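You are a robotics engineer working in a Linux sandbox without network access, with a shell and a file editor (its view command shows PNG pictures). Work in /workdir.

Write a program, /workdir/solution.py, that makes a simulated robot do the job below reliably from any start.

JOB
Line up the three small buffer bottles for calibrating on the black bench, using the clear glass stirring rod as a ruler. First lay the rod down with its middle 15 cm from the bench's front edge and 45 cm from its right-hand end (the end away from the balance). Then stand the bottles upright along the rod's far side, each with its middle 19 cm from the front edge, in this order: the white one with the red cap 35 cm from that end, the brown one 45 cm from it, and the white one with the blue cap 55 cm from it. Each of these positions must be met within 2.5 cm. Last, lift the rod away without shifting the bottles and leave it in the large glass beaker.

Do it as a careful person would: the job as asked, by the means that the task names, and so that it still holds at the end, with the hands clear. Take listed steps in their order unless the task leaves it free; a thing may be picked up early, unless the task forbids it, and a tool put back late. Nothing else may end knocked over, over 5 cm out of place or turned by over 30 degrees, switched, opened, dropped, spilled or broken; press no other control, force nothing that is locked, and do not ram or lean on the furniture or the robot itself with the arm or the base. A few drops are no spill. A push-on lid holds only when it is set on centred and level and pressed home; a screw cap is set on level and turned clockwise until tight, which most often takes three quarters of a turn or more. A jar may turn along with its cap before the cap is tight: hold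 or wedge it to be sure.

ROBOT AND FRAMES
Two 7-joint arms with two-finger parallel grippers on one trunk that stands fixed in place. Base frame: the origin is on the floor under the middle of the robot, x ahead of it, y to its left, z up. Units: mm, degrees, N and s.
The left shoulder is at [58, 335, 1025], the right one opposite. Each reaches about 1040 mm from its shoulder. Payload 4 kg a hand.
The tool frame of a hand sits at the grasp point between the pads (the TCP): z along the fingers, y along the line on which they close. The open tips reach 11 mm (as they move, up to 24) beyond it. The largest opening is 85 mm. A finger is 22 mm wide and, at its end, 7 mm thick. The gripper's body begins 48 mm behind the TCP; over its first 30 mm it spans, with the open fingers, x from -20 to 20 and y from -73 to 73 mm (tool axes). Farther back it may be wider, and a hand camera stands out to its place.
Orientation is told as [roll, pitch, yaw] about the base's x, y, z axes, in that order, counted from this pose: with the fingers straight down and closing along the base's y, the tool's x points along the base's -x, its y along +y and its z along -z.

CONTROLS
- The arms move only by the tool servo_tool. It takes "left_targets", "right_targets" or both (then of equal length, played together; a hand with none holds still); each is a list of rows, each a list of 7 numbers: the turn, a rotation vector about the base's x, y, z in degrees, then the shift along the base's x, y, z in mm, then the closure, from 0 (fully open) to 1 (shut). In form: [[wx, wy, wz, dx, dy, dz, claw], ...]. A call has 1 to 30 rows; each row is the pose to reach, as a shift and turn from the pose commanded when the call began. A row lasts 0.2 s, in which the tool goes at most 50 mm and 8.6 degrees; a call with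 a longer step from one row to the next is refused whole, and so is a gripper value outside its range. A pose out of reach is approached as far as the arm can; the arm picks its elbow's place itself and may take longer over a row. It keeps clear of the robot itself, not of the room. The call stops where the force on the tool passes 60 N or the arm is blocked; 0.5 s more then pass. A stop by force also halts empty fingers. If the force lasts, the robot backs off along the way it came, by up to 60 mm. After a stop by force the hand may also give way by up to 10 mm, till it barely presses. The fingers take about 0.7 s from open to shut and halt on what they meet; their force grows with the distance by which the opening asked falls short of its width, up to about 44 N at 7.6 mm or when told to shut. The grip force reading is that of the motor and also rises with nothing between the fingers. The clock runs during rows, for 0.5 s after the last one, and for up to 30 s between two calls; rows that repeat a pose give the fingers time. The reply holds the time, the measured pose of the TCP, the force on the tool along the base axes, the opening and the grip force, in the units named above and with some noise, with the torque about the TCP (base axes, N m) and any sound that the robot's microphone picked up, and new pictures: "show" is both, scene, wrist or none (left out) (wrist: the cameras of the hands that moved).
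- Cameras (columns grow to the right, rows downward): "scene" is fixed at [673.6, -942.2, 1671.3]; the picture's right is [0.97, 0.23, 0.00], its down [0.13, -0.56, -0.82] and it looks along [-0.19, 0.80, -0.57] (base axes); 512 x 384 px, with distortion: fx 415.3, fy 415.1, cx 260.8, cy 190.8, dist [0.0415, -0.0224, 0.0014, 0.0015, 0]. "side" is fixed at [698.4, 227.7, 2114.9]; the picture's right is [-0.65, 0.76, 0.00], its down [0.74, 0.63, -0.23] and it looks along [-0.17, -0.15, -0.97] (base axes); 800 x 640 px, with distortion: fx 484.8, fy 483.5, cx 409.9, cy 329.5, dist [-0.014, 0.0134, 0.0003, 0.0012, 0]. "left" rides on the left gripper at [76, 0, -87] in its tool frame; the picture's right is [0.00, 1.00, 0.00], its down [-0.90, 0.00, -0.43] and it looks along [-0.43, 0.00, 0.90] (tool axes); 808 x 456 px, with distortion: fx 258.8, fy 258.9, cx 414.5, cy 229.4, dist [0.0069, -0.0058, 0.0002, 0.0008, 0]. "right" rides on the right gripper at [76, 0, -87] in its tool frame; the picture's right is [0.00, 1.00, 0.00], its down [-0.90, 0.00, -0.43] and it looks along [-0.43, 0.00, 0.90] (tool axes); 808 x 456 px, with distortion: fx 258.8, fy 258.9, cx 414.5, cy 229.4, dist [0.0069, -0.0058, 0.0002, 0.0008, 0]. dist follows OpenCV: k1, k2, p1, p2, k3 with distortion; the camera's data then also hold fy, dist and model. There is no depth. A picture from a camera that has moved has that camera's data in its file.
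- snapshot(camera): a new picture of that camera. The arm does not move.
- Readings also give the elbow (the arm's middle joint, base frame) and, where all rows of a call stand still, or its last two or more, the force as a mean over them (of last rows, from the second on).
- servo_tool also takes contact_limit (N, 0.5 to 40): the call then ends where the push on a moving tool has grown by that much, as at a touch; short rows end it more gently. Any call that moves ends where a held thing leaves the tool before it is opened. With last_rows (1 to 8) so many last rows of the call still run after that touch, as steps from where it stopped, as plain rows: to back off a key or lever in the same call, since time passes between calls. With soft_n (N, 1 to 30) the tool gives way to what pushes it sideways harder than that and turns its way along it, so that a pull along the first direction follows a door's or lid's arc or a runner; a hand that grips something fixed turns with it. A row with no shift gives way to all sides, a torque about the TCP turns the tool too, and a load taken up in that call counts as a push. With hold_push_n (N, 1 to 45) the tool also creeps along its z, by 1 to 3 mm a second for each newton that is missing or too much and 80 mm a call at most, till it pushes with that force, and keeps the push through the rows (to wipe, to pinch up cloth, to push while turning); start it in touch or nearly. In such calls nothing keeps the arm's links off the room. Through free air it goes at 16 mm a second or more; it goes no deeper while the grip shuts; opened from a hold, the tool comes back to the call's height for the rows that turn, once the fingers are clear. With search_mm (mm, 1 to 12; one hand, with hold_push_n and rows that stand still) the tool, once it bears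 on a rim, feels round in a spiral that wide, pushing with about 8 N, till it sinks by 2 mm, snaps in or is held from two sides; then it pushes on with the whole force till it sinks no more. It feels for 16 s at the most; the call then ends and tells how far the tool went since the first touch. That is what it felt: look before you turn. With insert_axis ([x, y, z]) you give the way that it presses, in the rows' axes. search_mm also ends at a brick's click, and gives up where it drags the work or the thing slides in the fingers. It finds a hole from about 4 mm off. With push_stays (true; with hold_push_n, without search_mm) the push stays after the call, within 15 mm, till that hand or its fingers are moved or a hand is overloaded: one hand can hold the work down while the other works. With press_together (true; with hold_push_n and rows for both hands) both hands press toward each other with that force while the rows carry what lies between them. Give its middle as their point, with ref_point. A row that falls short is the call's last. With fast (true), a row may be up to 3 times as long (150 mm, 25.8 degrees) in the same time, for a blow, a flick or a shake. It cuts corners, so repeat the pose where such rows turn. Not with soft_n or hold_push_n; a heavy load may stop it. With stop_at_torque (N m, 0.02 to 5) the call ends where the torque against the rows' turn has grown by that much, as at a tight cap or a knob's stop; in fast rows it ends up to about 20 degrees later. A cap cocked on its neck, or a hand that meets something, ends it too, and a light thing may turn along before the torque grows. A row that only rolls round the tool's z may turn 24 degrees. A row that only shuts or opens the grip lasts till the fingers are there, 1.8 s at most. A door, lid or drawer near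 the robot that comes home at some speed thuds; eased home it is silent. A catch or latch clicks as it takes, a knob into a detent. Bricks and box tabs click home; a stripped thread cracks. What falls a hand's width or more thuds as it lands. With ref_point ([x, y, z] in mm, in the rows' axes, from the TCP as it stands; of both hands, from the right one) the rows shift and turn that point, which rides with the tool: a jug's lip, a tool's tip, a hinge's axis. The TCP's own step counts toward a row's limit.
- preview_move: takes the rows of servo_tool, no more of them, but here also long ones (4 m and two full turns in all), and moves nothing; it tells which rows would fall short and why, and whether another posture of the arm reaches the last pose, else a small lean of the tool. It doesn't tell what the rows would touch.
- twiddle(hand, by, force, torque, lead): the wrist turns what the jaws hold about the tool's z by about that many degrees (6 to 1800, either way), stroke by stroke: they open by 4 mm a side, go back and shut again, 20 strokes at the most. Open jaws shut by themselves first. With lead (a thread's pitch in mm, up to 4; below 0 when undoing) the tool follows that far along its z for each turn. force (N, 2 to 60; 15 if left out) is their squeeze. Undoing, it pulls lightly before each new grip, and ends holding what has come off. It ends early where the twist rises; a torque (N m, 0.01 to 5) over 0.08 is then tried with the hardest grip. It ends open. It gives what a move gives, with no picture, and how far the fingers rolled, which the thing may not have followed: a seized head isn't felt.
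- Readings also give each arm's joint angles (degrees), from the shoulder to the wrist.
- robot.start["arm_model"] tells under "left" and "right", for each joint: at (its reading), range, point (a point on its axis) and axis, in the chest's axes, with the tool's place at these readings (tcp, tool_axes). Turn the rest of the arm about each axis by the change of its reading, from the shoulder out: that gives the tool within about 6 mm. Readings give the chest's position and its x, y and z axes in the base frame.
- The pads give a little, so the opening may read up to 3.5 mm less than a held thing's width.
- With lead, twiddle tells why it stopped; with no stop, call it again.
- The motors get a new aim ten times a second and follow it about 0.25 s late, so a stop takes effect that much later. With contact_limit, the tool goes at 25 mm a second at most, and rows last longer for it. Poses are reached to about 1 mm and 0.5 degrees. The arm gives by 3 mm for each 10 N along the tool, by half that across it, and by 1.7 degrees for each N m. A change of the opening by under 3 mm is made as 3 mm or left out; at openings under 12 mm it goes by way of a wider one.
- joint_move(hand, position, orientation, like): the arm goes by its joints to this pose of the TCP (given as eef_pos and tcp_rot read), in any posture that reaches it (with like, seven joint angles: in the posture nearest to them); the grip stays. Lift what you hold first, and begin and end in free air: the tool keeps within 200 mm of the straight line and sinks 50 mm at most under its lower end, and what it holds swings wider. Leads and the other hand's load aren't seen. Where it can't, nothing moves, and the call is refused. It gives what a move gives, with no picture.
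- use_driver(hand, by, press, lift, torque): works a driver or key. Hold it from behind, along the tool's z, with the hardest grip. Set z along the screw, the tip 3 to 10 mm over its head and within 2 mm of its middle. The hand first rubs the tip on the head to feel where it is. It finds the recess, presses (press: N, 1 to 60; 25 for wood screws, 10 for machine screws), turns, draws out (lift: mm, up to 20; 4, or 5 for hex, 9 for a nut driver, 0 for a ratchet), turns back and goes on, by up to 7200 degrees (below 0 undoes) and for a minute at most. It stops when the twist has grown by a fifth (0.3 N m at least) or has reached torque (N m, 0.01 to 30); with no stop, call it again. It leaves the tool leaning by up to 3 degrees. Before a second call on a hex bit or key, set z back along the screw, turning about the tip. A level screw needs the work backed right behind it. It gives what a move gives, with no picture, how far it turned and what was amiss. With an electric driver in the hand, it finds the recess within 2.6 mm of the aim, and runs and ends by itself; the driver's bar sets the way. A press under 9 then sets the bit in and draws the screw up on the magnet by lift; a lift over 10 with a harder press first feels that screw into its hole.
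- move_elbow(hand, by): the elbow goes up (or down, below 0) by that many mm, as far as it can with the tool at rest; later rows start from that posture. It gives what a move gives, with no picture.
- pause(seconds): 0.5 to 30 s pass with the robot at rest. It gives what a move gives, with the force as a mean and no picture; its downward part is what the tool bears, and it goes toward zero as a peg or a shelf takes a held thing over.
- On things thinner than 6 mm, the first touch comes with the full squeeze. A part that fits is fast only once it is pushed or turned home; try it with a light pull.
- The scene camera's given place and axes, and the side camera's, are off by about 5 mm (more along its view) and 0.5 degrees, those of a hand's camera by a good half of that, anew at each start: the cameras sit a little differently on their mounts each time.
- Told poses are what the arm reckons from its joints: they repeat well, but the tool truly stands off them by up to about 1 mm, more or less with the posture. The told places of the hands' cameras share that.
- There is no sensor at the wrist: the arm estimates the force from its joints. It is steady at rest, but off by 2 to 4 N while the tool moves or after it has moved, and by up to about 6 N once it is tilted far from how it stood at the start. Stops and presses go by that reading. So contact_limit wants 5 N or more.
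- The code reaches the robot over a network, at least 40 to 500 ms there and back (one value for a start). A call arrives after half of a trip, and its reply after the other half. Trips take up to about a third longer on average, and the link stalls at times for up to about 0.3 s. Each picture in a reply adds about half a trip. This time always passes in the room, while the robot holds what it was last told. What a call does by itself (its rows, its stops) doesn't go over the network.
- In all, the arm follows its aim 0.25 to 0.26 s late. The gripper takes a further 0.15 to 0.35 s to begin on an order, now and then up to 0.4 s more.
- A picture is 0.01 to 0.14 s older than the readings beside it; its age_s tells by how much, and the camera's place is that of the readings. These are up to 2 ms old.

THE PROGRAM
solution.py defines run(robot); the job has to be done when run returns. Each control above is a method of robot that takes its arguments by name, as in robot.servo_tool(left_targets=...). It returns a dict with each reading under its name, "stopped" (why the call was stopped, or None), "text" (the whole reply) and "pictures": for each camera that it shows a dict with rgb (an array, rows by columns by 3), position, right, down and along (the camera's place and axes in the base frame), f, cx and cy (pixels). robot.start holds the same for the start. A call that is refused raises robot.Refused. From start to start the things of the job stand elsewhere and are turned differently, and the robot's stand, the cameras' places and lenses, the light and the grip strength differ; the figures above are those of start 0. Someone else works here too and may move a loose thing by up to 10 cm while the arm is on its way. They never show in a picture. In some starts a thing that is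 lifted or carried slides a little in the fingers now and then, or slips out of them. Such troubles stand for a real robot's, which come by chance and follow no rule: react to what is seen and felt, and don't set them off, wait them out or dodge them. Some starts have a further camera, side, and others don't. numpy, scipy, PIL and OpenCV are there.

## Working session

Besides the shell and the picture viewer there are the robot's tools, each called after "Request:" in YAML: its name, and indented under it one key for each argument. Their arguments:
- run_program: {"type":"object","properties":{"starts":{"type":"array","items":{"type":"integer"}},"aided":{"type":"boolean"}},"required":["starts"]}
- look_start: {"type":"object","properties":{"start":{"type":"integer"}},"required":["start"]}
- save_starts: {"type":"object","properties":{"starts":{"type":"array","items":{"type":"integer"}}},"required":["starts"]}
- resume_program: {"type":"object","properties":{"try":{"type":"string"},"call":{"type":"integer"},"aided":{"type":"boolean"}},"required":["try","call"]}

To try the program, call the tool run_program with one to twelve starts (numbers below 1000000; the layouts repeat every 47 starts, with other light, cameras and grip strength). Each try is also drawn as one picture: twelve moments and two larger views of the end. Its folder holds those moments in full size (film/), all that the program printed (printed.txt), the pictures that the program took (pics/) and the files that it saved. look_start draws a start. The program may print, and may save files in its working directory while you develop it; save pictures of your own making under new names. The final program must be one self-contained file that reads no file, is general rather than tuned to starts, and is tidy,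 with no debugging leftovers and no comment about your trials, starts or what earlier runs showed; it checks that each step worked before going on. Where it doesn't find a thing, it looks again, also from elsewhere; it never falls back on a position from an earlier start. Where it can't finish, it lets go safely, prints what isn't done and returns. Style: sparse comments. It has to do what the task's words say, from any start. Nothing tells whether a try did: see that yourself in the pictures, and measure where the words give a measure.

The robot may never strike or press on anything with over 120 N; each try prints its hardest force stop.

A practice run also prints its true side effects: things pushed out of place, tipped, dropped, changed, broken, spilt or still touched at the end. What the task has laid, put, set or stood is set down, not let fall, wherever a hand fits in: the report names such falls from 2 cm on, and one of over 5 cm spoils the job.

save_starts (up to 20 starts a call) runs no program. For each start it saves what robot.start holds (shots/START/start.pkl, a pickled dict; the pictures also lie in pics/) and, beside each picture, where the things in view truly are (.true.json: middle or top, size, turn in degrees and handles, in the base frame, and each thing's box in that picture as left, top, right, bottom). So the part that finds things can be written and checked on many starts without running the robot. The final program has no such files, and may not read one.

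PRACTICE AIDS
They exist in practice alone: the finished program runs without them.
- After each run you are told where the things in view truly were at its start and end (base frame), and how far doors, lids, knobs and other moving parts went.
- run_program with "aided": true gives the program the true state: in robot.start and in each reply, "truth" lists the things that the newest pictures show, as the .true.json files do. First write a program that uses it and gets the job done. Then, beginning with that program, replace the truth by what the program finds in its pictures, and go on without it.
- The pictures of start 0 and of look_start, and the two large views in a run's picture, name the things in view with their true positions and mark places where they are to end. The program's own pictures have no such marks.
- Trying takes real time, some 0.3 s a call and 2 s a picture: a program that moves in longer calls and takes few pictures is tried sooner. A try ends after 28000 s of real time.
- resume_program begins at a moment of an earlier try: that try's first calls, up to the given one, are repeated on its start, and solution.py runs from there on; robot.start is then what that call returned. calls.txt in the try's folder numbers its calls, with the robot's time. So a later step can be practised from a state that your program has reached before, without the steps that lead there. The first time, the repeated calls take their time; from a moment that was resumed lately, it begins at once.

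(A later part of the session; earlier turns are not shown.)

Request:
run_program:
  starts: [159,160,161,162,163,164,165,166,167,168,169,170]

```text
start 159: the program ran to its end; ended at 282 s after 125 calls; force stops 0; side effects: none; picture: runs/021_start159/film.png
truly, at the start (base frame, mm): stirring rod middle [817.0, -200.0, 838.0], turned 90.0 degrees; balance bench top top [810.0, 100.0, 835.0], turned 0.0 degrees; acid buffer bottle middle [906.0, -216.0, 900.0], turned 153.0 degrees; neutral buffer bottle middle [923.0, -73.0, 900.0], turned -63.0 degrees; alkaline buffer bottle middle [909.0, 278.0, 900.0], turned 172.0 degrees; large beaker middle [880.0, 433.0, 908.0], turned 88.0 degrees
truly, at the end (base frame, mm): stirring rod middle [898.0, 446.0, 943.0], turned 45.0 degrees; balance bench top top [810.0, 100.0, 835.0], turned 0.0 degrees; acid buffer bottle middle [774.0, -51.0, 900.0], turned 151.0 degrees; neutral buffer bottle middle [776.0, 49.0, 900.0], turned -66.0 degrees; alkaline buffer bottle middle [776.0, 151.0, 900.0], turned 177.0 degrees; large beaker middle [880.0, 433.0, 908.0], turned 88.0 degrees
truly, parts that move: bench balance tare key slides from 0 (shut) to 2 (open) mm: -0 at the start, -0 to -0 on the way, -0 at the end; spares drawer slides from 0 (shut) to 350 (open) mm: 0 at the start, 0 to 0 on the way, 0 at the end; weighing drawer slides from 0 (shut) to 350 (open) mm: 0 at the start, 0 to 0 on the way, 0 at the end

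start 160: the program ran to its end; ended at 842 s after 386 calls; force stops 0; side effects: none; picture: runs/021_start160/film.png
truly, at the start (base frame, mm): stirring rod middle [709.0, -268.0, 838.0], turned 90.0 degrees; balance bench top top [760.0, 50.0, 835.0], turned 0.0 degrees; acid buffer bottle middle [856.0, -260.0, 900.0], turned 146.0 degrees; neutral buffer bottle middle [879.0, -133.0, 900.0], turned -60.0 degrees; alkaline buffer bottle middle [867.0, 221.0, 900.0], turned 99.0 degrees; large beaker middle [916.0, 375.0, 908.0], turned -161.0 degrees
truly, at the end (base frame, mm): stirring rod middle [938.0, 381.0, 943.0], turned 27.0 degrees; balance bench top top [760.0, 50.0, 835.0], turned 0.0 degrees; acid buffer bottle middle [724.0, -103.0, 900.0], turned 160.0 degrees; neutral buffer bottle middle [725.0, -5.0, 900.0], turned -48.0 degrees; alkaline buffer bottle middle [723.0, 100.0, 900.0], turned 83.0 degrees; large beaker middle [916.0, 375.0, 908.0], turned -161.0 degrees; bench balance tare key middle [703.0, 571.0, 939.0], slid to -0.0 (shut 0.0, open 2.0)
truly, parts that move: bench balance tare key slides from 0 (shut) to 2 (open) mm: -0 at the start, -0 to -0 on the way, -0 at the end; spares drawer slides from 0 (shut) to 350 (open) mm: 0 at the start, 0 to 0 on the way, 0 at the end
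Trying again: the right hand fell short of its aim
Trying again: the right hand fell short of its aim
Trying again: the right hand fell short of its aim
Trying again: the right hand fell short of its aim
Trying again: the rod is not where it was
Trying again: stopped in row 5 (left hand): the held thing left the tool; the commanded pose is now the measured one
Trying again: the left hand fell short of its aim
Trying again: the left hand fell short of its aim
Trying again: stopped in row 5 (left hand): the held thing left the tool; the commanded pose is now the measured one

start 161: the program ran to its end; ended at 320 s after 126 calls; force stops 0; side effects: none; picture: runs/021_start161/film.png
truly, at the start (base frame, mm): stirring rod middle [712.0, -163.0, 838.0], turned 90.0 degrees; balance bench top top [760.0, 100.0, 835.0], turned 0.0 degrees; acid buffer bottle middle [840.0, -141.0, 900.0], turned -91.0 degrees; neutral buffer bottle middle [860.0, -50.0, 900.0], turned 0.0 degrees; alkaline buffer bottle middle [835.0, 139.0, 900.0], turned 62.0 degrees; large beaker middle [823.0, 333.0, 908.0], turned -28.0 degrees
truly, at the end (base frame, mm): stirring rod middle [839.0, 318.0, 943.0], turned 136.0 degrees; balance bench top top [760.0, 100.0, 835.0], turned 0.0 degrees; acid buffer bottle middle [722.0, -50.0, 900.0], turned -83.0 degrees; neutral buffer bottle middle [723.0, 50.0, 900.0], turned -5.0 degrees; alkaline buffer bottle middle [723.0, 153.0, 900.0], turned 61.0 degrees; large beaker middle [823.0, 333.0, 908.0], turned -28.0 degrees; bench balance tare key middle [703.0, 621.0, 939.0], slid to -0.0 (shut 0.0, open 2.0)
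truly, parts that move: bench balance tare key slides from 0 (shut) to 2 (open) mm: -0 at the start, -0 to -0 on the way, -0 at the end

start 162: the program ran to its end; ended at 275 s after 128 calls; force stops 0; side effects: none; picture: runs/021_start162/film.png
truly, at the start (base frame, mm): stirring rod middle [824.0, -223.0, 838.0], turned 90.0 degrees; balance bench top top [810.0, 50.0, 835.0], turned 0.0 degrees; acid buffer bottle middle [886.0, -222.0, 900.0], turned 37.0 degrees; neutral buffer bottle middle [909.0, -135.0, 900.0], turned 82.0 degrees; alkaline buffer bottle middle [879.0, 166.0, 900.0], turned 97.0 degrees; large beaker middle [790.0, 358.0, 908.0], turned 98.0 degrees
truly, at the end (base frame, mm): stirring rod middle [797.0, 380.0, 943.0], turned 63.0 degrees; balance bench top top [810.0, 50.0, 835.0], turned 0.0 degrees; acid buffer bottle middle [775.0, -97.0, 900.0], turned 34.0 degrees; neutral buffer bottle middle [777.0, 3.0, 900.0], turned 79.0 degrees; alkaline buffer bottle middle [774.0, 105.0, 900.0], turned 91.0 degrees; large beaker middle [790.0, 358.0, 908.0], turned 98.0 degrees; bench balance tare key middle [753.0, 571.0, 939.0], slid to -0.0 (shut 0.0, open 2.0)
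truly, parts that move: bench balance tare key slides from 0 (shut) to 2 (open) mm: -0 at the start, -0 to -0 on the way, -0 at the end; spares drawer slides from 0 (shut) to 350 (open) mm: 0 at the start, 0 to 0 on the way, 0 at the end; weighing drawer slides from 0 (shut) to 350 (open) mm: 0 at the start, 0 to 0 on the way, 0 at the end

start 163: the program ran to its end; ended at 288 s after 128 calls; force stops 0; side effects: none; picture: runs/021_start163/film.png
truly, at the start (base frame, mm): stirring rod middle [713.0, -238.0, 838.0], turned 90.0 degrees; balance bench top top [760.0, 50.0, 835.0], turned 0.0 degrees; acid buffer bottle middle [839.0, -232.0, 900.0], turned 149.0 degrees; neutral buffer bottle middle [851.0, -142.0, 900.0], turned 167.0 degrees; alkaline buffer bottle middle [834.0, 72.0, 900.0], turned 31.0 degrees; large beaker middle [814.0, 417.0, 908.0], turned 100.0 degrees
truly, at the end (base frame, mm): stirring rod middle [823.0, 438.0, 943.0], turned 62.0 degrees; balance bench top top [760.0, 50.0, 835.0], turned 0.0 degrees; acid buffer bottle middle [728.0, -98.0, 900.0], turned 161.0 degrees; neutral buffer bottle middle [729.0, 4.0, 900.0], turned -149.0 degrees; alkaline buffer bottle middle [728.0, 102.0, 900.0], turned 51.0 degrees; large beaker middle [814.0, 417.0, 908.0], turned 100.0 degrees; bench balance tare key middle [703.0, 571.0, 939.0], slid to -0.0 (shut 0.0, open 2.0)
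truly, parts that move: bench balance tare key slides from 0 (shut) to 2 (open) mm: -0 at the start, -0 to -0 on the way, -0 at the end; spares drawer slides from 0 (shut) to 350 (open) mm: 0 at the start, 0 to 0 on the way, 0 at the end

start 164: the program ran to its end; ended at 301 s after 127 calls; force stops 0; side effects: none; picture: runs/021_start164/film.png
truly, at the start (base frame, mm): stirring rod middle [671.0, -236.0, 838.0], turned 90.0 degrees; balance bench top top [760.0, 50.0, 835.0], turned 0.0 degrees; acid buffer bottle middle [845.0, -269.0, 900.0], turned 43.0 degrees; neutral buffer bottle middle [860.0, -100.0, 900.0], turned 0.0 degrees; alkaline buffer bottle middle [821.0, 76.0, 900.0], turned 28.0 degrees; large beaker middle [648.0, 386.0, 908.0], turned -51.0 degrees
truly, at the end (base frame, mm): stirring rod middle [664.0, 403.0, 943.0], turned 33.0 degrees; balance bench top top [760.0, 50.0, 835.0], turned 0.0 degrees; acid buffer bottle middle [726.0, -96.0, 900.0], turned 59.0 degrees; neutral buffer bottle middle [727.0, 3.0, 900.0], turned 11.0 degrees; alkaline buffer bottle middle [728.0, 103.0, 900.0], turned 48.0 degrees; large beaker middle [648.0, 386.0, 908.0], turned -51.0 degrees; bench balance tare key middle [703.0, 571.0, 939.0], slid to -0.0 (shut 0.0, open 2.0)
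truly, parts that move: bench balance tare key slides from 0 (shut) to 2 (open) mm: -0 at the start, -0 to -0 on the way, -0 at the end; weighing drawer slides from 0 (shut) to 350 (open) mm: 0 at the start, 0 to 0 on the way, 0 at the end

start 165: the program ran to its end; ended at 299 s after 129 calls; force stops 0; side effects: none; picture: runs/021_start165/film.png
truly, at the start (base frame, mm): stirring rod middle [758.0, -212.0, 838.0], turned 90.0 degrees; balance bench top top [760.0, 100.0, 835.0], turned 0.0 degrees; acid buffer bottle middle [850.0, -200.0, 900.0], turned 0.0 degrees; neutral buffer bottle middle [859.0, -113.0, 900.0], turned -39.0 degrees; alkaline buffer bottle middle [854.0, 190.0, 900.0], turned -18.0 degrees; large beaker middle [703.0, 291.0, 908.0], turned -170.0 degrees
truly, at the end (base frame, mm): stirring rod middle [705.0, 268.0, 943.0], turned 102.0 degrees; balance bench top top [760.0, 100.0, 835.0], turned 0.0 degrees; acid buffer bottle middle [725.0, -52.0, 900.0], turned 13.0 degrees; neutral buffer bottle middle [725.0, 50.0, 900.0], turned -39.0 degrees; alkaline buffer bottle middle [727.0, 150.0, 900.0], turned -23.0 degrees; large beaker middle [703.0, 291.0, 908.0], turned -170.0 degrees; bench balance tare key middle [703.0, 621.0, 939.0], slid to -0.0 (shut 0.0, open 2.0)
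truly, parts that move: bench balance tare key slides from 0 (shut) to 2 (open) mm: -0 at the start, -0 to -0 on the way, -0 at the end; spares drawer slides from 0 (shut) to 350 (open) mm: 0 at the start, 0 to 0 on the way, 0 at the end

start 166: the program ran to its end; ended at 662 s after 194 calls; force stops 0; side effects: none; picture: runs/021_start166/film.png
truly, at the start (base frame, mm): stirring rod middle [727.0, -212.0, 838.0], turned 90.0 degrees; balance bench top top [760.0, 50.0, 835.0], turned 0.0 degrees; acid buffer bottle middle [850.0, -250.0, 900.0], turned 0.0 degrees; neutral buffer bottle middle [858.0, -84.0, 900.0], turned 166.0 degrees; alkaline buffer bottle middle [878.0, 211.0, 900.0], turned 179.0 degrees; large beaker middle [649.0, 264.0, 908.0], turned 12.0 degrees
truly, at the end (base frame, mm): stirring rod middle [727.0, -212.0, 838.0], turned 90.0 degrees; balance bench top top [760.0, 50.0, 835.0], turned 0.0 degrees; acid buffer bottle middle [850.0, -250.0, 900.0], turned 0.0 degrees; neutral buffer bottle middle [858.0, -84.0, 900.0], turned 166.0 degrees; alkaline buffer bottle middle [878.0, 211.0, 900.0], turned 179.0 degrees; large beaker middle [649.0, 264.0, 908.0], turned 12.0 degrees; bench balance tare key middle [703.0, 571.0, 939.0], slid to -0.0 (shut 0.0, open 2.0)
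truly, parts that move: bench balance tare key slides from 0 (shut) to 2 (open) mm: -0 at the start, -0 to -0 on the way, -0 at the end; spares drawer slides from 0 (shut) to 350 (open) mm: 0 at the start, 0 to 0 on the way, 0 at the end
Trying again: no way was found of laying the rod down as a ruler
Trying again: no way was found of laying the rod down as a ruler
Trying again: no way was found of laying the rod down as a ruler
Trying again: no way was found of laying the rod down as a ruler
Trying again: no way was found of laying the rod down as a ruler
Trying again: no way was found of laying the rod down as a ruler
Trying again: no way was found of laying the rod down as a ruler
Trying again: no way was found of laying the rod down as a ruler
Not done: laying the rod down as a ruler
Not done: standing the red bottle in its place
Not done: standing the brown bottle in its place
Not done: standing the blue bottle in its place
Not done: leaving the rod in the beaker

start 167: the program ran to its end; ended at 316 s after 129 calls; force stops 0; side effects: none; picture: runs/021_start167/film.png
truly, at the start (base frame, mm): stirring rod middle [768.0, -221.0, 838.0], turned 90.0 degrees; balance bench top top [760.0, 100.0, 835.0], turned 0.0 degrees; acid buffer bottle middle [859.0, -246.0, 900.0], turned 52.0 degrees; neutral buffer bottle middle [860.0, -126.0, 900.0], turned -88.0 degrees; alkaline buffer bottle middle [859.0, 182.0, 900.0], turned -97.0 degrees; large beaker middle [631.0, 320.0, 908.0], turned -109.0 degrees
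truly, at the end (base frame, mm): stirring rod middle [640.0, 341.0, 943.0], turned 72.0 degrees; balance bench top top [760.0, 100.0, 835.0], turned 0.0 degrees; acid buffer bottle middle [726.0, -50.0, 900.0], turned 69.0 degrees; neutral buffer bottle middle [726.0, 50.0, 900.0], turned -88.0 degrees; alkaline buffer bottle middle [728.0, 149.0, 900.0], turned -101.0 degrees; large beaker middle [631.0, 320.0, 908.0], turned -109.0 degrees; bench balance tare key middle [703.0, 621.0, 939.0], slid to -0.0 (shut 0.0, open 2.0)
truly, parts that move: bench balance tare key slides from 0 (shut) to 2 (open) mm: -0 at the start, -0 to -0 on the way, -0 at the end; spares drawer slides from 0 (shut) to 350 (open) mm: 0 at the start, 0 to 0 on the way, 0 at the end

start 168: the program ran to its end; ended at 312 s after 143 calls; force stops 0; side effects: none; picture: runs/021_start168/film.png
truly, at the start (base frame, mm): stirring rod middle [699.0, -216.0, 838.0], turned 90.0 degrees; balance bench top top [760.0, 50.0, 835.0], turned 0.0 degrees; acid buffer bottle middle [851.0, -225.0, 900.0], turned -103.0 degrees; neutral buffer bottle middle [880.0, -79.0, 900.0], turned 21.0 degrees; alkaline buffer bottle middle [849.0, 119.0, 900.0], turned -170.0 degrees; large beaker middle [752.0, 279.0, 908.0], turned 175.0 degrees
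truly, at the end (base frame, mm): stirring rod middle [758.0, 258.0, 943.0], turned 106.0 degrees; balance bench top top [760.0, 50.0, 835.0], turned 0.0 degrees; acid buffer bottle middle [730.0, -96.0, 900.0], turned -91.0 degrees; neutral buffer bottle middle [730.0, 3.0, 900.0], turned 0.0 degrees; alkaline buffer bottle middle [726.0, 106.0, 900.0], turned -174.0 degrees; large beaker middle [752.0, 279.0, 908.0], turned 175.0 degrees; bench balance tare key middle [703.0, 571.0, 939.0], slid to -0.0 (shut 0.0, open 2.0)
truly, parts that move: bench balance tare key slides from 0 (shut) to 2 (open) mm: -0 at the start, -0 to -0 on the way, -0 at the end; spares drawer slides from 0 (shut) to 350 (open) mm: 0 at the start, 0 to 0 on the way, 0 at the end
Trying again: the rod is not where it was

start 169: the program ran to its end; ended at 293 s after 144 calls; force stops 0; side effects: none; picture: runs/021_start169/film.png
truly, at the start (base frame, mm): stirring rod middle [788.0, -215.0, 838.0], turned 90.0 degrees; balance bench top top [760.0, 50.0, 835.0], turned 0.0 degrees; acid buffer bottle middle [843.0, -260.0, 900.0], turned 61.0 degrees; neutral buffer bottle middle [855.0, -153.0, 900.0], turned -62.0 degrees; alkaline buffer bottle middle [834.0, 39.0, 900.0], turned 121.0 degrees; large beaker middle [815.0, 405.0, 908.0], turned 53.0 degrees
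truly, at the end (base frame, mm): stirring rod middle [830.0, 422.0, 943.0], turned 57.0 degrees; balance bench top top [760.0, 50.0, 835.0], turned 0.0 degrees; acid buffer bottle middle [722.0, -98.0, 900.0], turned 75.0 degrees; neutral buffer bottle middle [725.0, 3.0, 900.0], turned -55.0 degrees; alkaline buffer bottle middle [725.0, 102.0, 900.0], turned 144.0 degrees; large beaker middle [815.0, 405.0, 908.0], turned 53.0 degrees; bench balance tare key middle [703.0, 571.0, 939.0], slid to -0.0 (shut 0.0, open 2.0)
truly, parts that move: bench balance tare key slides from 0 (shut) to 2 (open) mm: -0 at the start, -0 to -0 on the way, -0 at the end; spares drawer slides from 0 (shut) to 350 (open) mm: 0 at the start, 0 to 0 on the way, 0 at the end
Trying again: stopped in row 9 (right hand): the held thing left the tool; the commanded pose is now the measured one

start 170: the program ran to its end; ended at 378 s after 170 calls; force stops 0; side effects: none; picture: runs/021_start170/film.png
truly, at the start (base frame, mm): stirring rod middle [740.0, -191.0, 838.0], turned 90.0 degrees; balance bench top top [760.0, 50.0, 835.0], turned 0.0 degrees; acid buffer bottle middle [864.0, -214.0, 900.0], turned -179.0 degrees; neutral buffer bottle middle [870.0, -106.0, 900.0], turned -69.0 degrees; alkaline buffer bottle middle [839.0, 67.0, 900.0], turned -95.0 degrees; large beaker middle [682.0, 210.0, 908.0], turned 99.0 degrees
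truly, at the end (base frame, mm): stirring rod middle [684.0, 188.0, 943.0], turned 93.0 degrees; balance bench top top [760.0, 50.0, 835.0], turned 0.0 degrees; acid buffer bottle middle [724.0, -98.0, 900.0], turned -168.0 degrees; neutral buffer bottle middle [725.0, 3.0, 900.0], turned -59.0 degrees; alkaline buffer bottle middle [727.0, 101.0, 900.0], turned -58.0 degrees; large beaker middle [682.0, 210.0, 908.0], turned 99.0 degrees; bench balance tare key middle [703.0, 571.0, 939.0], slid to -0.0 (shut 0.0, open 2.0)
truly, parts that move: bench balance tare key slides from 0 (shut) to 2 (open) mm: -0 at the start, -0 to -0 on the way, -0 at the end; spares drawer slides from 0 (shut) to 350 (open) mm: 0 at the start, 0 to 0 on the way, 0 at the end
Trying again: stopped in row 5 (left hand): the held thing left the tool; the commanded pose is now the measured one
Trying again: stopped in row 5 (left hand): the held thing left the tool; the commanded pose is now the measured one
```

View /workdir/runs/021_start166/film.png

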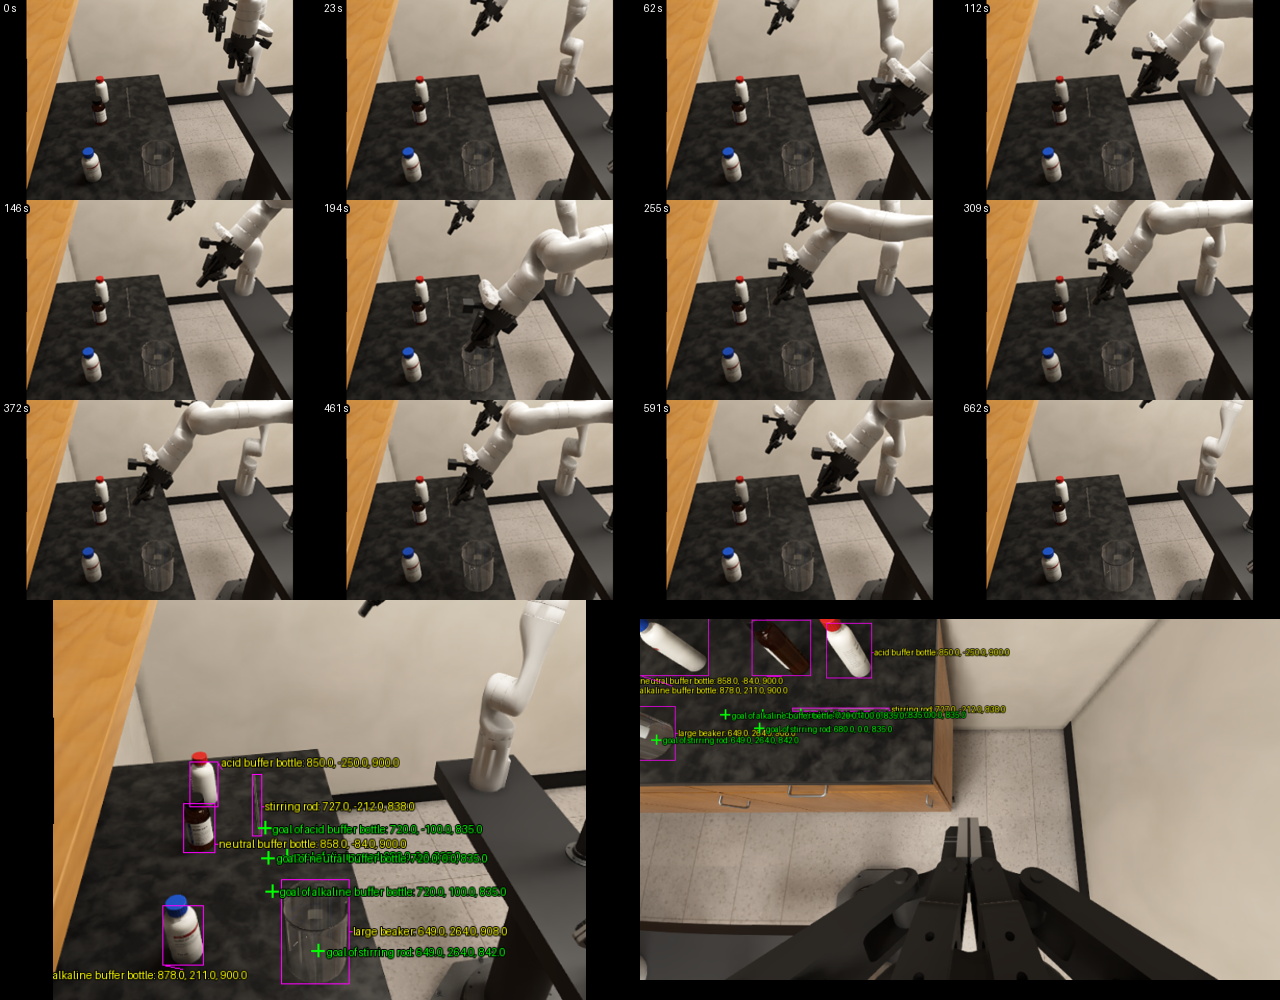

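```bash
cd /workdir && cat src/a_head.py src/c_plan.py
```

```text
"""Line up three buffer bottles along a glass rod, then leave the rod in the beaker.

Units are mm and degrees, in the robot's base frame. Places on the bench are given as
(from the front edge, from the right-hand end).
"""
from collections import namedtuple
from contextlib import suppress
from functools import lru_cache, partial
from itertools import product

import cv2
import numpy as np
from scipy.spatial.transform import Rotation

ROD_PLACE = (150.0, 450.0)
BOTTLE_PLACES = {"red": (190.0, 350.0), "brown": (190.0, 450.0), "blue": (190.0, 550.0)}
FINGER_ROOM = 10.0  # the rod goes this much nearer the edge, to let a finger in beside the bottles
ROD_LIFT = 25.0
BOTTLE_LIFT = 32.0  # a bottle that slips out then stands clear below the fingers
RESTING_SLANT = 25

ROD_LENGTH, ROD_RADIUS = 250.0, 3.5
BOTTLE_RADIUS, BODY_HEIGHT, SHOULDER_HEIGHT = 28.0, 88.0, 106.0
CAP_RADIUS = {"red": 17.5, "brown": 20.0, "blue": 17.5}
CAP_FOOT, BOTTLE_HEIGHT = 114.0, 133.0
BEAKER_RADIUS, BEAKER_HEIGHT, BEAKER_FLOOR = 54.0, 146.0, 4.0
BENCH_DEPTH, WORK_LENGTH = 580.0, 980.0
BALANCE = ((120, 960, 0), (480, 1260, 172))
KEEP_OUT = (BALANCE,
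            ((325, -30, 470), (700, 2000, 1500)),  # the wall shelf
            ((BENCH_DEPTH, -30, 0), (700, 2000, 1500)))  # the wall

SHOULDERS = {"left": np.array([58.0, 335.0, 1025.0]), "right": np.array([58.0, -335.0, 1025.0])}
UPPER_ARM, FOREARM, WRIST_TO_TCP, REACH = 422.0, 316.0, 309.5, 733.0
FULL_GAP, ROD_GAP, CAP_GAP = 85.3, 20.0, 60.0
LOOKOUTS = ((580, 230, 1190), (680, 380, 1140), (480, 400, 1190), (490, 180, 1190), (700, 180, 1140))

X, Y, Z = np.eye(3)
Pose = namedtuple("Pose", "p R")
Rod = namedtuple("Rod", "middle axis")


class Setback(Exception):
    """A step did not work; it can be tried again after a new look."""


# ---------------------------------------------------------------- geometry

def unit(v):
    return v / np.linalg.norm(v, axis=-1, keepdims=True)


def flat(v):
    return v * (1.0, 1.0, 0.0)


def apart(a, b):
    return float(np.linalg.norm(flat(a - b)))


def heading(v):
    return float(np.degrees(np.arctan2(v[1], v[0])))


def level(azimuth):
    angle = np.radians(azimuth)
    return np.stack([np.cos(angle), np.sin(angle), 0 * angle], -1)


def turn(axis, degrees):
    return Rotation.from_rotvec(np.radians(degrees) * axis).as_matrix()


def turn_between(R0, R1):
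    return Rotation.from_matrix(R1 @ R0.T).as_rotvec(degrees=True)


def aim(azimuth, tilt):
    """Fingers tilted from straight down towards azimuth, with the camera on top."""
    ahead, s, c = level(azimuth), np.sin(np.radians(tilt)), np.cos(np.radians(tilt))
    x, z = c * ahead + s * Z, s * ahead - c * Z
    return np.column_stack([x, np.cross(z, x), z])


def shifted(pose, by):
    return Pose(pose.p + by, pose.R)


def to_base(pose, points):
    return pose.p + points @ pose.R.T


def to_tool(pose, points):
    return (points - pose.p) @ pose.R


def between(a, b, step, degrees, ease=False):
    """Poses on the way from a to b, b included."""
    w = turn_between(a.R, b.R)
    n = max(np.linalg.norm(b.p - a.p) / step, np.linalg.norm(w) / degrees, 1.0)
    if ease and n > 1:
        n = int(np.ceil(n)) + 1
        shares = np.cumsum(np.r_[0.5, np.ones(n - 2), 0.5]) / (n - 1)
    else:
        shares = np.linspace(0, 1, int(np.ceil(n)) + 1)[1:]
    turns = Rotation.from_rotvec(np.outer(shares, w), degrees=True).as_matrix()
    return [Pose(a.p + s * (b.p - a.p), T @ a.R) for s, T in zip(shares, turns)]


def rod_points(rod, count=26):
    return rod.middle + np.outer(np.linspace(-0.5, 0.5, count) * ROD_LENGTH, rod.axis)


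class Bench:
    """The bench top, with its origin at the front right-hand corner."""

    def __init__(self, corner, inward):
        self.corner, self.inward, self.along = corner, inward, np.cross(Z, inward)
        self.axes = np.array([self.inward, self.along, Z])

    @property
    def height(self):
        return self.corner[2]

    def point(self, depth, length, height=0.0):
        return self.corner + np.array([depth, length, height]) @ self.axes

    def local(self, points):
        return (points - self.corner) @ self.axes.T

    def under_balance(self, points):
        local = self.local(points)[..., :2]
        return ((local > np.subtract(BALANCE[0][:2], 15)) & (local < BALANCE[1][:2])).all(-1)


# ---------------------------------------------------------------- planning

def finger_tip(gap):
    """How far the finger tips reach beyond the TCP."""
    return np.sqrt(57.5 ** 2 - (gap / 2 - 5.3) ** 2) - 33.0


def box_points(*spans, pitch=11.0):
    ticks = [np.linspace(lo, hi, int(np.ceil((hi - lo) / pitch)) + 1) for lo, hi in spans]
    points = np.array(list(product(*ticks)))
    return points[((points == points.min(0)) | (points == points.max(0))).any(1)]


def tube_points(radius, heights, count=16):
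    return np.array([radius * level(a) + h * Z for h in heights for a in np.arange(count) * 360 / count])


@lru_cache(maxsize=None)
def finger_parts(gap):
    """The outlines of the fingers' links and the palm in the tool frame."""
    y, tip = gap / 2, finger_tip(gap)
    knuckle, driver = np.array([0, y + 26, tip - 50]), np.array([0, 56 + gap / 12, -64 - gap / 4])
    half = [box_points((-11, 11), (y, y + 7), (tip - 38, tip)),
            box_points((-11, 11), (y + 7, y + 13), (tip - 42, tip - 7)),
            box_points((-14, 14), (y + 2, y + 32), (tip - 57, tip - 42)),
            box_points((-20, 20), (y + 2, y + 13), (-85, tip - 58)),
            np.vstack([box_points((-14, 14), (-7, 7), (-5, 5), pitch=14) + at
                       for at in np.linspace(knuckle, driver, 5)])]
    return [*half, *(part * (1, -1, 1) for part in half), box_points((-16, 16), (-41, 41), (-104, -50), pitch=14)]


@lru_cache(maxsize=None)
def hand_points(gap):
    """The outline of the hand and wrist in the tool frame."""
    return np.vstack([*finger_parts(gap),
                      box_points((-56, -33), (-19, 19), (-121, -85)),
                      box_points((40, 98), (-16, 16), (-125, -85), pitch=14),
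                      box_points((36, 80), (-46, 46), (-166, -138), pitch=16),
                      tube_points(38, np.arange(-102, -260, -15)),
                      tube_points(55, (-270, -310, -350))])


def wrist_strain(side, pose):
    """0 for an easy posture, growing towards the joints' limits; infinite out of reach."""
    finger = pose.R[:, 2]
    line = pose.p - WRIST_TO_TCP * finger - SHOULDERS[side]
    span = np.linalg.norm(line)
    if not 290 < span <= REACH + 0.5:
        return np.inf
    hinge = unit(np.cross(Z, line))
    droop = np.degrees(np.arccos((FOREARM ** 2 + span ** 2 - UPPER_ARM ** 2) / (2 * FOREARM * span)))
    forearm = turn(hinge, droop) @ line / span
    wrist_axis = unit(np.cross(forearm, finger))
    bend, twist, roll = np.degrees(np.arccos(np.clip(
        [forearm @ finger, hinge @ wrist_axis, -pose.R[:, 1] @ wrist_axis], -1, 1)))
    if not 16 < bend < 113 or twist > 125 or roll > 145:
        return np.inf
    return max(0, 35 - bend) / 10 + max(0, twist - 80) / 20 + max(0, roll - 115) / 15


def drawn_in(side, pose, back, reach=REACH):
    """The pose, moved along back as far as is needed to bring it within reach."""
    line = pose.p - WRIST_TO_TCP * pose.R[:, 2] - SHOULDERS[side]
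    ahead = -line @ back
    room = reach ** 2 - line @ line + ahead ** 2
    return shifted(pose, back * max(0.0, ahead - np.sqrt(room))) if room > 0 else pose


class Obstacles:
    """What a hand and its load must keep clear of; shunned are the hand's attitudes that have failed."""

    def __init__(self, bench, bottles, beaker, rod_in_beaker=False, shunned=()):
        self.bench, self.beaker, self.shunned, self.boxes = bench, beaker, shunned, list(KEEP_OUT)
        self.posts = [(foot, *size) for name, foot in bottles.items()
                      for size in ((BOTTLE_RADIUS, SHOULDER_HEIGHT), (CAP_RADIUS[name], BOTTLE_HEIGHT))]
        if rod_in_beaker:
            self.boxes.append(bench.local(beaker) + [(-95, -95, BEAKER_HEIGHT), (95, 95, 220)])

    def solids(self, with_beaker=True):
        posts = self.posts
        if with_beaker and self.beaker is not None:
            posts = [*posts, (self.beaker, BEAKER_RADIUS + 3, BEAKER_HEIGHT)]
        balance = np.array([self.bench.point(*corner) for corner in product(*zip(*BALANCE))])
        return [balance, *(at + tube_points(radius + 2, (0, height)) for at, radius, height in posts)]

    def clearance(self, points):
        local = self.bench.local(points)
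        gaps = [np.maximum(np.subtract(lo, local), local - hi).max(1).min() for lo, hi in self.boxes]
        rings = [(np.hypot(*(points - at).T[:2]) - radius, height) for at, radius, height in self.posts]
        if self.beaker is not None:
            wall = np.abs(np.hypot(*(points - self.beaker).T[:2]) - BEAKER_RADIUS) - 3
            rings.append((wall, BEAKER_HEIGHT))
        for out, height in rings:
            gaps.append(np.hypot(np.maximum(out, 0), np.maximum(local[:, 2] - height, 0)).min())
        return min(gaps)

    def cost(self, side, path, outline, least, ample=20.0):
        """What it costs to take the outline along the path; infinite if it can't be done."""
        strain = max(wrist_strain(side, pose) for pose in path)
        poses = path[:1]
        for a, b in zip(path, path[1:]):
            if strain < np.inf:
                leg = between(a, b, 20.0, 8.0)
                strain = max(strain, wrist_strain(side, leg[len(leg) // 2]))
                poses = poses + leg
        room = np.inf
        for pose in poses:
            if strain == np.inf or room < least:
                break
            room = min(room, self.clearance(to_base(pose, outline)))
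        repeats = sum(np.linalg.norm(turn_between(R, path[-1].R)) < 6 for R in self.shunned)
        return np.inf if room < least else strain + 6 * max(0.0, 1 - room / ample) ** 2 + 2 * repeats

    def route(self, side, start, end, outline, least):
        """Cost and poses of a way that stays low where there is room for it."""
        back, (a, b) = -self.bench.inward, self.bench.local(np.array([start.p, end.p]))
        high = (BEAKER_HEIGHT + 10) * Z
        ways = [(0.0, []),
                (0.5, [Pose(self.bench.point(b[0], a[1], a[2]), end.R)]),
                (0.5, [Pose(self.bench.point(a[0], b[1], b[2]), start.R)]),
                (1.0, [shifted(start, 70 * back), shifted(end, -60 * back)]),
                (1.5, [shifted(start, 80 * back), shifted(end, 70 * back)]),
                (5.0, [drawn_in(side, shifted(pose, high), back) for pose in (start, end)])]
        best = np.inf, None
        for detour, via in ways:
            if detour < best[0]:
                cost = detour + self.cost(side, [start, *via, end], outline, least)
                if cost < best[0]:
                    best = cost, [*via, end]
        return best


def cheapest(options, complete, most=40):
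    """The best (cost, plan) among options (cost, ...), which complete turns into (added cost, plan)."""
    best = np.inf, None
    options = sorted((o for o in options if o[0] < np.inf), key=lambda o: o[0])
    for count, (cost, *option) in enumerate(options):
        if cost >= best[0] or (count >= most and best[1] is not None) or count >= 10 * most:
            break
        added, plan = complete(*option)
        if cost + added < best[0]:
            best = cost + added, plan
    return best


RodHold = namedtuple("RodHold", "end offset lean roll")
Plan = namedtuple("Plan", "side hold carry")
Rake = namedtuple("Rake", "side gap offset tilt pull")


def rod_grasp(rod, hold):
    """The pose that pinches the lying rod, with the finger tips on the bench.

    The camera faces the given end (1 or -1) and the pinch lies offset towards it. The hand
    leans along the rod and rolls round it, away from the robot.
    """
    axis = hold.end * rod.axis
    R = turn(axis, -hold.roll * np.sign(axis[1])) @ aim(heading(axis), hold.lean)
    sunk = 11 * abs(R[2, 0]) + (ROD_RADIUS + 7) * abs(R[2, 1])
    depth = finger_tip(2 * ROD_RADIUS) + (ROD_RADIUS - sunk) / R[2, 2]
    return Pose(rod.middle + hold.offset * axis - depth * R[:, 2], R)


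def rod_approach(side, grasp, bench):
    """From above everything to just over the rod; the middle pose is the one to look from."""
    return [drawn_in(side, shifted(grasp, up * Z), -bench.inward, reach)
            for up, reach in ((175, REACH - 15), (60, REACH), (12, REACH))]


def rod_grasps(room, rod, offsets):
    """Each feasible way to take the rod, as (cost, side, hold)."""
    for side, end, offset, lean in product(SHOULDERS, (1, -1), offsets, (0, -12, 12, -25, 25)):
        feasible = 0
        for roll in (0, 3, 6, 8, 10, 12, 13, 14, 15, 16):
            hold = RodHold(end, offset, lean, roll)
            grasp = rod_grasp(rod, hold)
            if wrist_strain(side, shifted(grasp, 6 * Z)) == np.inf or roll + abs(lean) / 2 > 16:
                continue
            cost = room.cost(side, [grasp], hand_points(ROD_GAP), 4.0)
            yield cost + (roll / 7) ** 2 + abs(lean) / 12 + (offset / 90) ** 2, side, hold
            feasible += 1
            if feasible == 3 or cost < 0.1:
                break


def plan_rod_move(room, rod, goal):
    """Hold and carrying path that lay the rod at goal."""
    goal = Rod(goal.middle, goal.axis if goal.axis @ rod.axis >= 0 else -goal.axis)
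    back, hand = -room.bench.inward, hand_points(ROD_GAP)

    def complete(side, hold):
        grasp = rod_grasp(rod, hold)
        load = to_tool(grasp, rod_points(rod))

        def lay(roll):
            R = rod_grasp(goal, hold._replace(roll=roll)).R
            pose = Pose(goal.middle - R @ load.mean(0), R)
            path = [shifted(pose, ROD_LIFT * Z), pose, *rod_approach(side, pose, room.bench)[::-1]]
            return room.cost(side, path, hand, 4.0), pose

        cost, down = cheapest([((roll / 9) ** 2, roll) for roll in range(0, 16, 3)], lay)
        cost += room.cost(side, [*rod_approach(side, grasp, room.bench), grasp], hand, 4.0) / 2
        if cost == np.inf:
            return cost, None
        lifted = drawn_in(side, shifted(grasp, ROD_LIFT * Z), back)
        way_cost, way = room.route(side, lifted, shifted(down, ROD_LIFT * Z), np.vstack([hand, load]), 4.0)
        return cost + way_cost, way and Plan(side, hold, [lifted, *way, down])

    return cheapest(rod_grasps(room, rod, range(-100, 101, 10)), complete)[1]


def rake_path(rod, rake):
    """From high up, by way of a pose to look from, to behind the rod and back with it."""
    ahead = np.cross(rod.axis, Z) * np.sign(rod.axis[1])
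    R = aim(heading(ahead), rake.tilt)
    corner = rod.middle + rake.offset * rod.axis + 13 * ahead - 1.5 * Z
    behind = Pose(corner - R @ (-11, 0, finger_tip(rake.gap)), R)
    return [drawn_in(rake.side, shifted(behind, 175 * Z - 60 * ahead), -ahead, REACH - 15),
            shifted(behind, -35 * R[:, 2]), behind, shifted(behind, -(rake.pull + 7) * ahead)]


def plan_rake(room, rod, goal):
    """How to roll the rod with the finger tips to where it can be picked up and laid at goal."""
    back = np.cross(Z, rod.axis) * np.sign(rod.axis[1])
    for pull in range(20, 161, 20):
        moved = Rod(rod.middle + pull * back, rod.axis)
        points = rod_points(moved)
        if room.clearance(points) < 2 * ROD_RADIUS or room.bench.local(points)[:, 0].min() < 80:
            return None
        if pull >= 40 and plan_rod_move(room, moved, goal):
            break

    def complete(rake):
        return room.cost(rake.side, rake_path(rod, rake), hand_points(rake.gap), 4.0), rake

    rakes = [Rake(*way, pull) for way in product(SHOULDERS, (60, 30, 0), range(-60, 61, 10), (12, 20, 28, 34, 40))]
    return cheapest([(wrist_strain(rake.side, rake_path(rod, rake)[2])
                      + rake.tilt / 10 + abs(rake.offset) / 20 - rake.gap / 60, rake) for rake in rakes], complete)[1]


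def beaker_poses(beaker, held, azimuth, slant):
    """Poses to look at the beaker, to start down into it and to stand the held rod in it.

    The rod enters at the given slant and ends at RESTING_SLANT, its top towards azimuth.
    """
    ahead = level(azimuth)

    def with_foot_at(foot, lean):
        R = aim(azimuth, 90 - lean + np.degrees(np.arctan2(held.axis[2], held.axis[0])))
        return Pose(foot - R @ (held.middle - held.axis * ROD_LENGTH / 2), R)

    sweep = (BEAKER_HEIGHT - BEAKER_FLOOR) * np.tan(np.radians(RESTING_SLANT))
    return [Pose(beaker - 105 * ahead + (BEAKER_HEIGHT + 130) * Z, aim(azimuth, 42)),
            with_foot_at(beaker - 15 * ahead + (BEAKER_HEIGHT + 25) * Z, slant),
            with_foot_at(beaker - sweep / 2 * ahead + (BEAKER_FLOOR + 4) * Z, RESTING_SLANT)]


def plan_insertion(room, side, start, held):
    """Cost and (azimuth, slant) of the best way to take the held rod from start into the beaker."""
    outline = np.vstack([hand_points(ROD_GAP), rod_points(held)])

    def complete(way):
        look, above, inside = beaker_poses(room.beaker, held, *way)
        cost = room.cost(side, [look, above], outline, 12.0)
        if cost < np.inf:
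            cost += room.cost(side, [start, look], outline, 12.0)
        if cost < np.inf:
            cost += room.cost(side, [above, inside], outline, 4.0, ample=8.0)
        return cost, way

    options = [(max(wrist_strain(side, pose) for pose in beaker_poses(room.beaker, held, *way))
                + abs(way[0] - heading(start.R[:, 0])) / 90 + (RESTING_SLANT - way[1]) / 20, way)
               for way in product(range(-90, 91, 15), (RESTING_SLANT, 15, 5))]
    return cheapest(options, complete, most=5)


def plan_rod_stow(room, rod):
    """Hold and lifting path after which the rod can be stood in the beaker."""
    back, hand = -room.bench.inward, hand_points(ROD_GAP)
    to_spare = max(0.0, room.bench.local(rod.middle)[0] - 85)  # the rod stays over the bench

    def complete(side, hold):
        grasp = rod_grasp(rod, hold)
        held = Rod(to_tool(grasp, rod.middle), hold.end * rod.axis @ grasp.R)
        approach = rod_approach(side, grasp, room.bench)
        cost = room.cost(side, [*approach, grasp], hand, 4.0) / 2
        lift = [drawn_in(side, shifted(grasp, up * Z + min(out, to_spare) * back), back, reach)
                for up, out, reach in ((20, 5, REACH), (80, 40, REACH), (200, 60, REACH - 15))]
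        if cost < np.inf:
            cost += room.cost(side, [grasp, *lift], np.vstack([hand, rod_points(held)]), 4.0) / 2
        if cost < np.inf:
            cost += plan_insertion(room, side, lift[-1], held)[0]
        return cost, Plan(side, hold, lift)

    return cheapest(rod_grasps(room, rod, (*range(40, 62, 2), 70, 85, 100)), complete, most=10)[1]


def cap_grasp(foot, azimuth, tilt):
    """The pose that takes a standing bottle by its cap, with the pads clear of the shoulder."""
    R = aim(azimuth, tilt)
    return Pose(foot + (CAP_FOOT + 10.5) * Z - (finger_tip(38) - 12) * R[:, 2], R)


def cap_approach(grasp):
    """From where the bottle is seen aslant, by way of just over its cap, to the grasp."""
    finger = grasp.R[:, 2]
    return [shifted(grasp, 75 * Z - 95 * unit(flat(finger))), shifted(grasp, 14 * Z - 30 * finger), grasp]


def plan_bottle_move(room, foot, goal):
    """Hold (azimuth, tilt) and carrying path that stand the bottle at goal."""
    hand = hand_points(CAP_GAP)
    body = tube_points(BOTTLE_RADIUS, (0, 45, 90))

    def ways(side, place, tilt):
        straight = heading(place - SHOULDERS[side])
        found = []
        for azimuth in straight + np.arange(-45, 46, 15):
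            grasp = cap_grasp(place, azimuth, tilt)
            cost = wrist_strain(side, shifted(grasp, BOTTLE_LIFT * Z)) + abs(azimuth - straight) / 60
            if cost < np.inf:
                found.append((cost + room.cost(side, cap_approach(grasp), hand, 5.0), azimuth))
        return sorted(found)[:3]

    def complete(side, tilt, azimuth, last_azimuth):
        grasp, down = cap_grasp(foot, azimuth, tilt), cap_grasp(goal, last_azimuth, tilt)
        lifted = shifted(grasp, BOTTLE_LIFT * Z)
        outline = np.vstack([hand_points(40.0), to_tool(grasp, foot + body)])
        cost, way = room.route(side, lifted, shifted(down, BOTTLE_LIFT * Z), outline, 4.0)
        return cost, way and Plan(side, (azimuth, tilt), [lifted, *way, down])

    options = [(a[0] + b[0] + abs(tilt - 38) / 15 + abs(a[1] - b[1]) / 90, side, tilt, a[1], b[1])
               for side, tilt in product(SHOULDERS, (22, 30, 38, 46, 54, 62))
               for a, b in product(ways(side, foot, tilt), ways(side, goal, tilt))]
    return cheapest(options, complete, most=12)[1]
```

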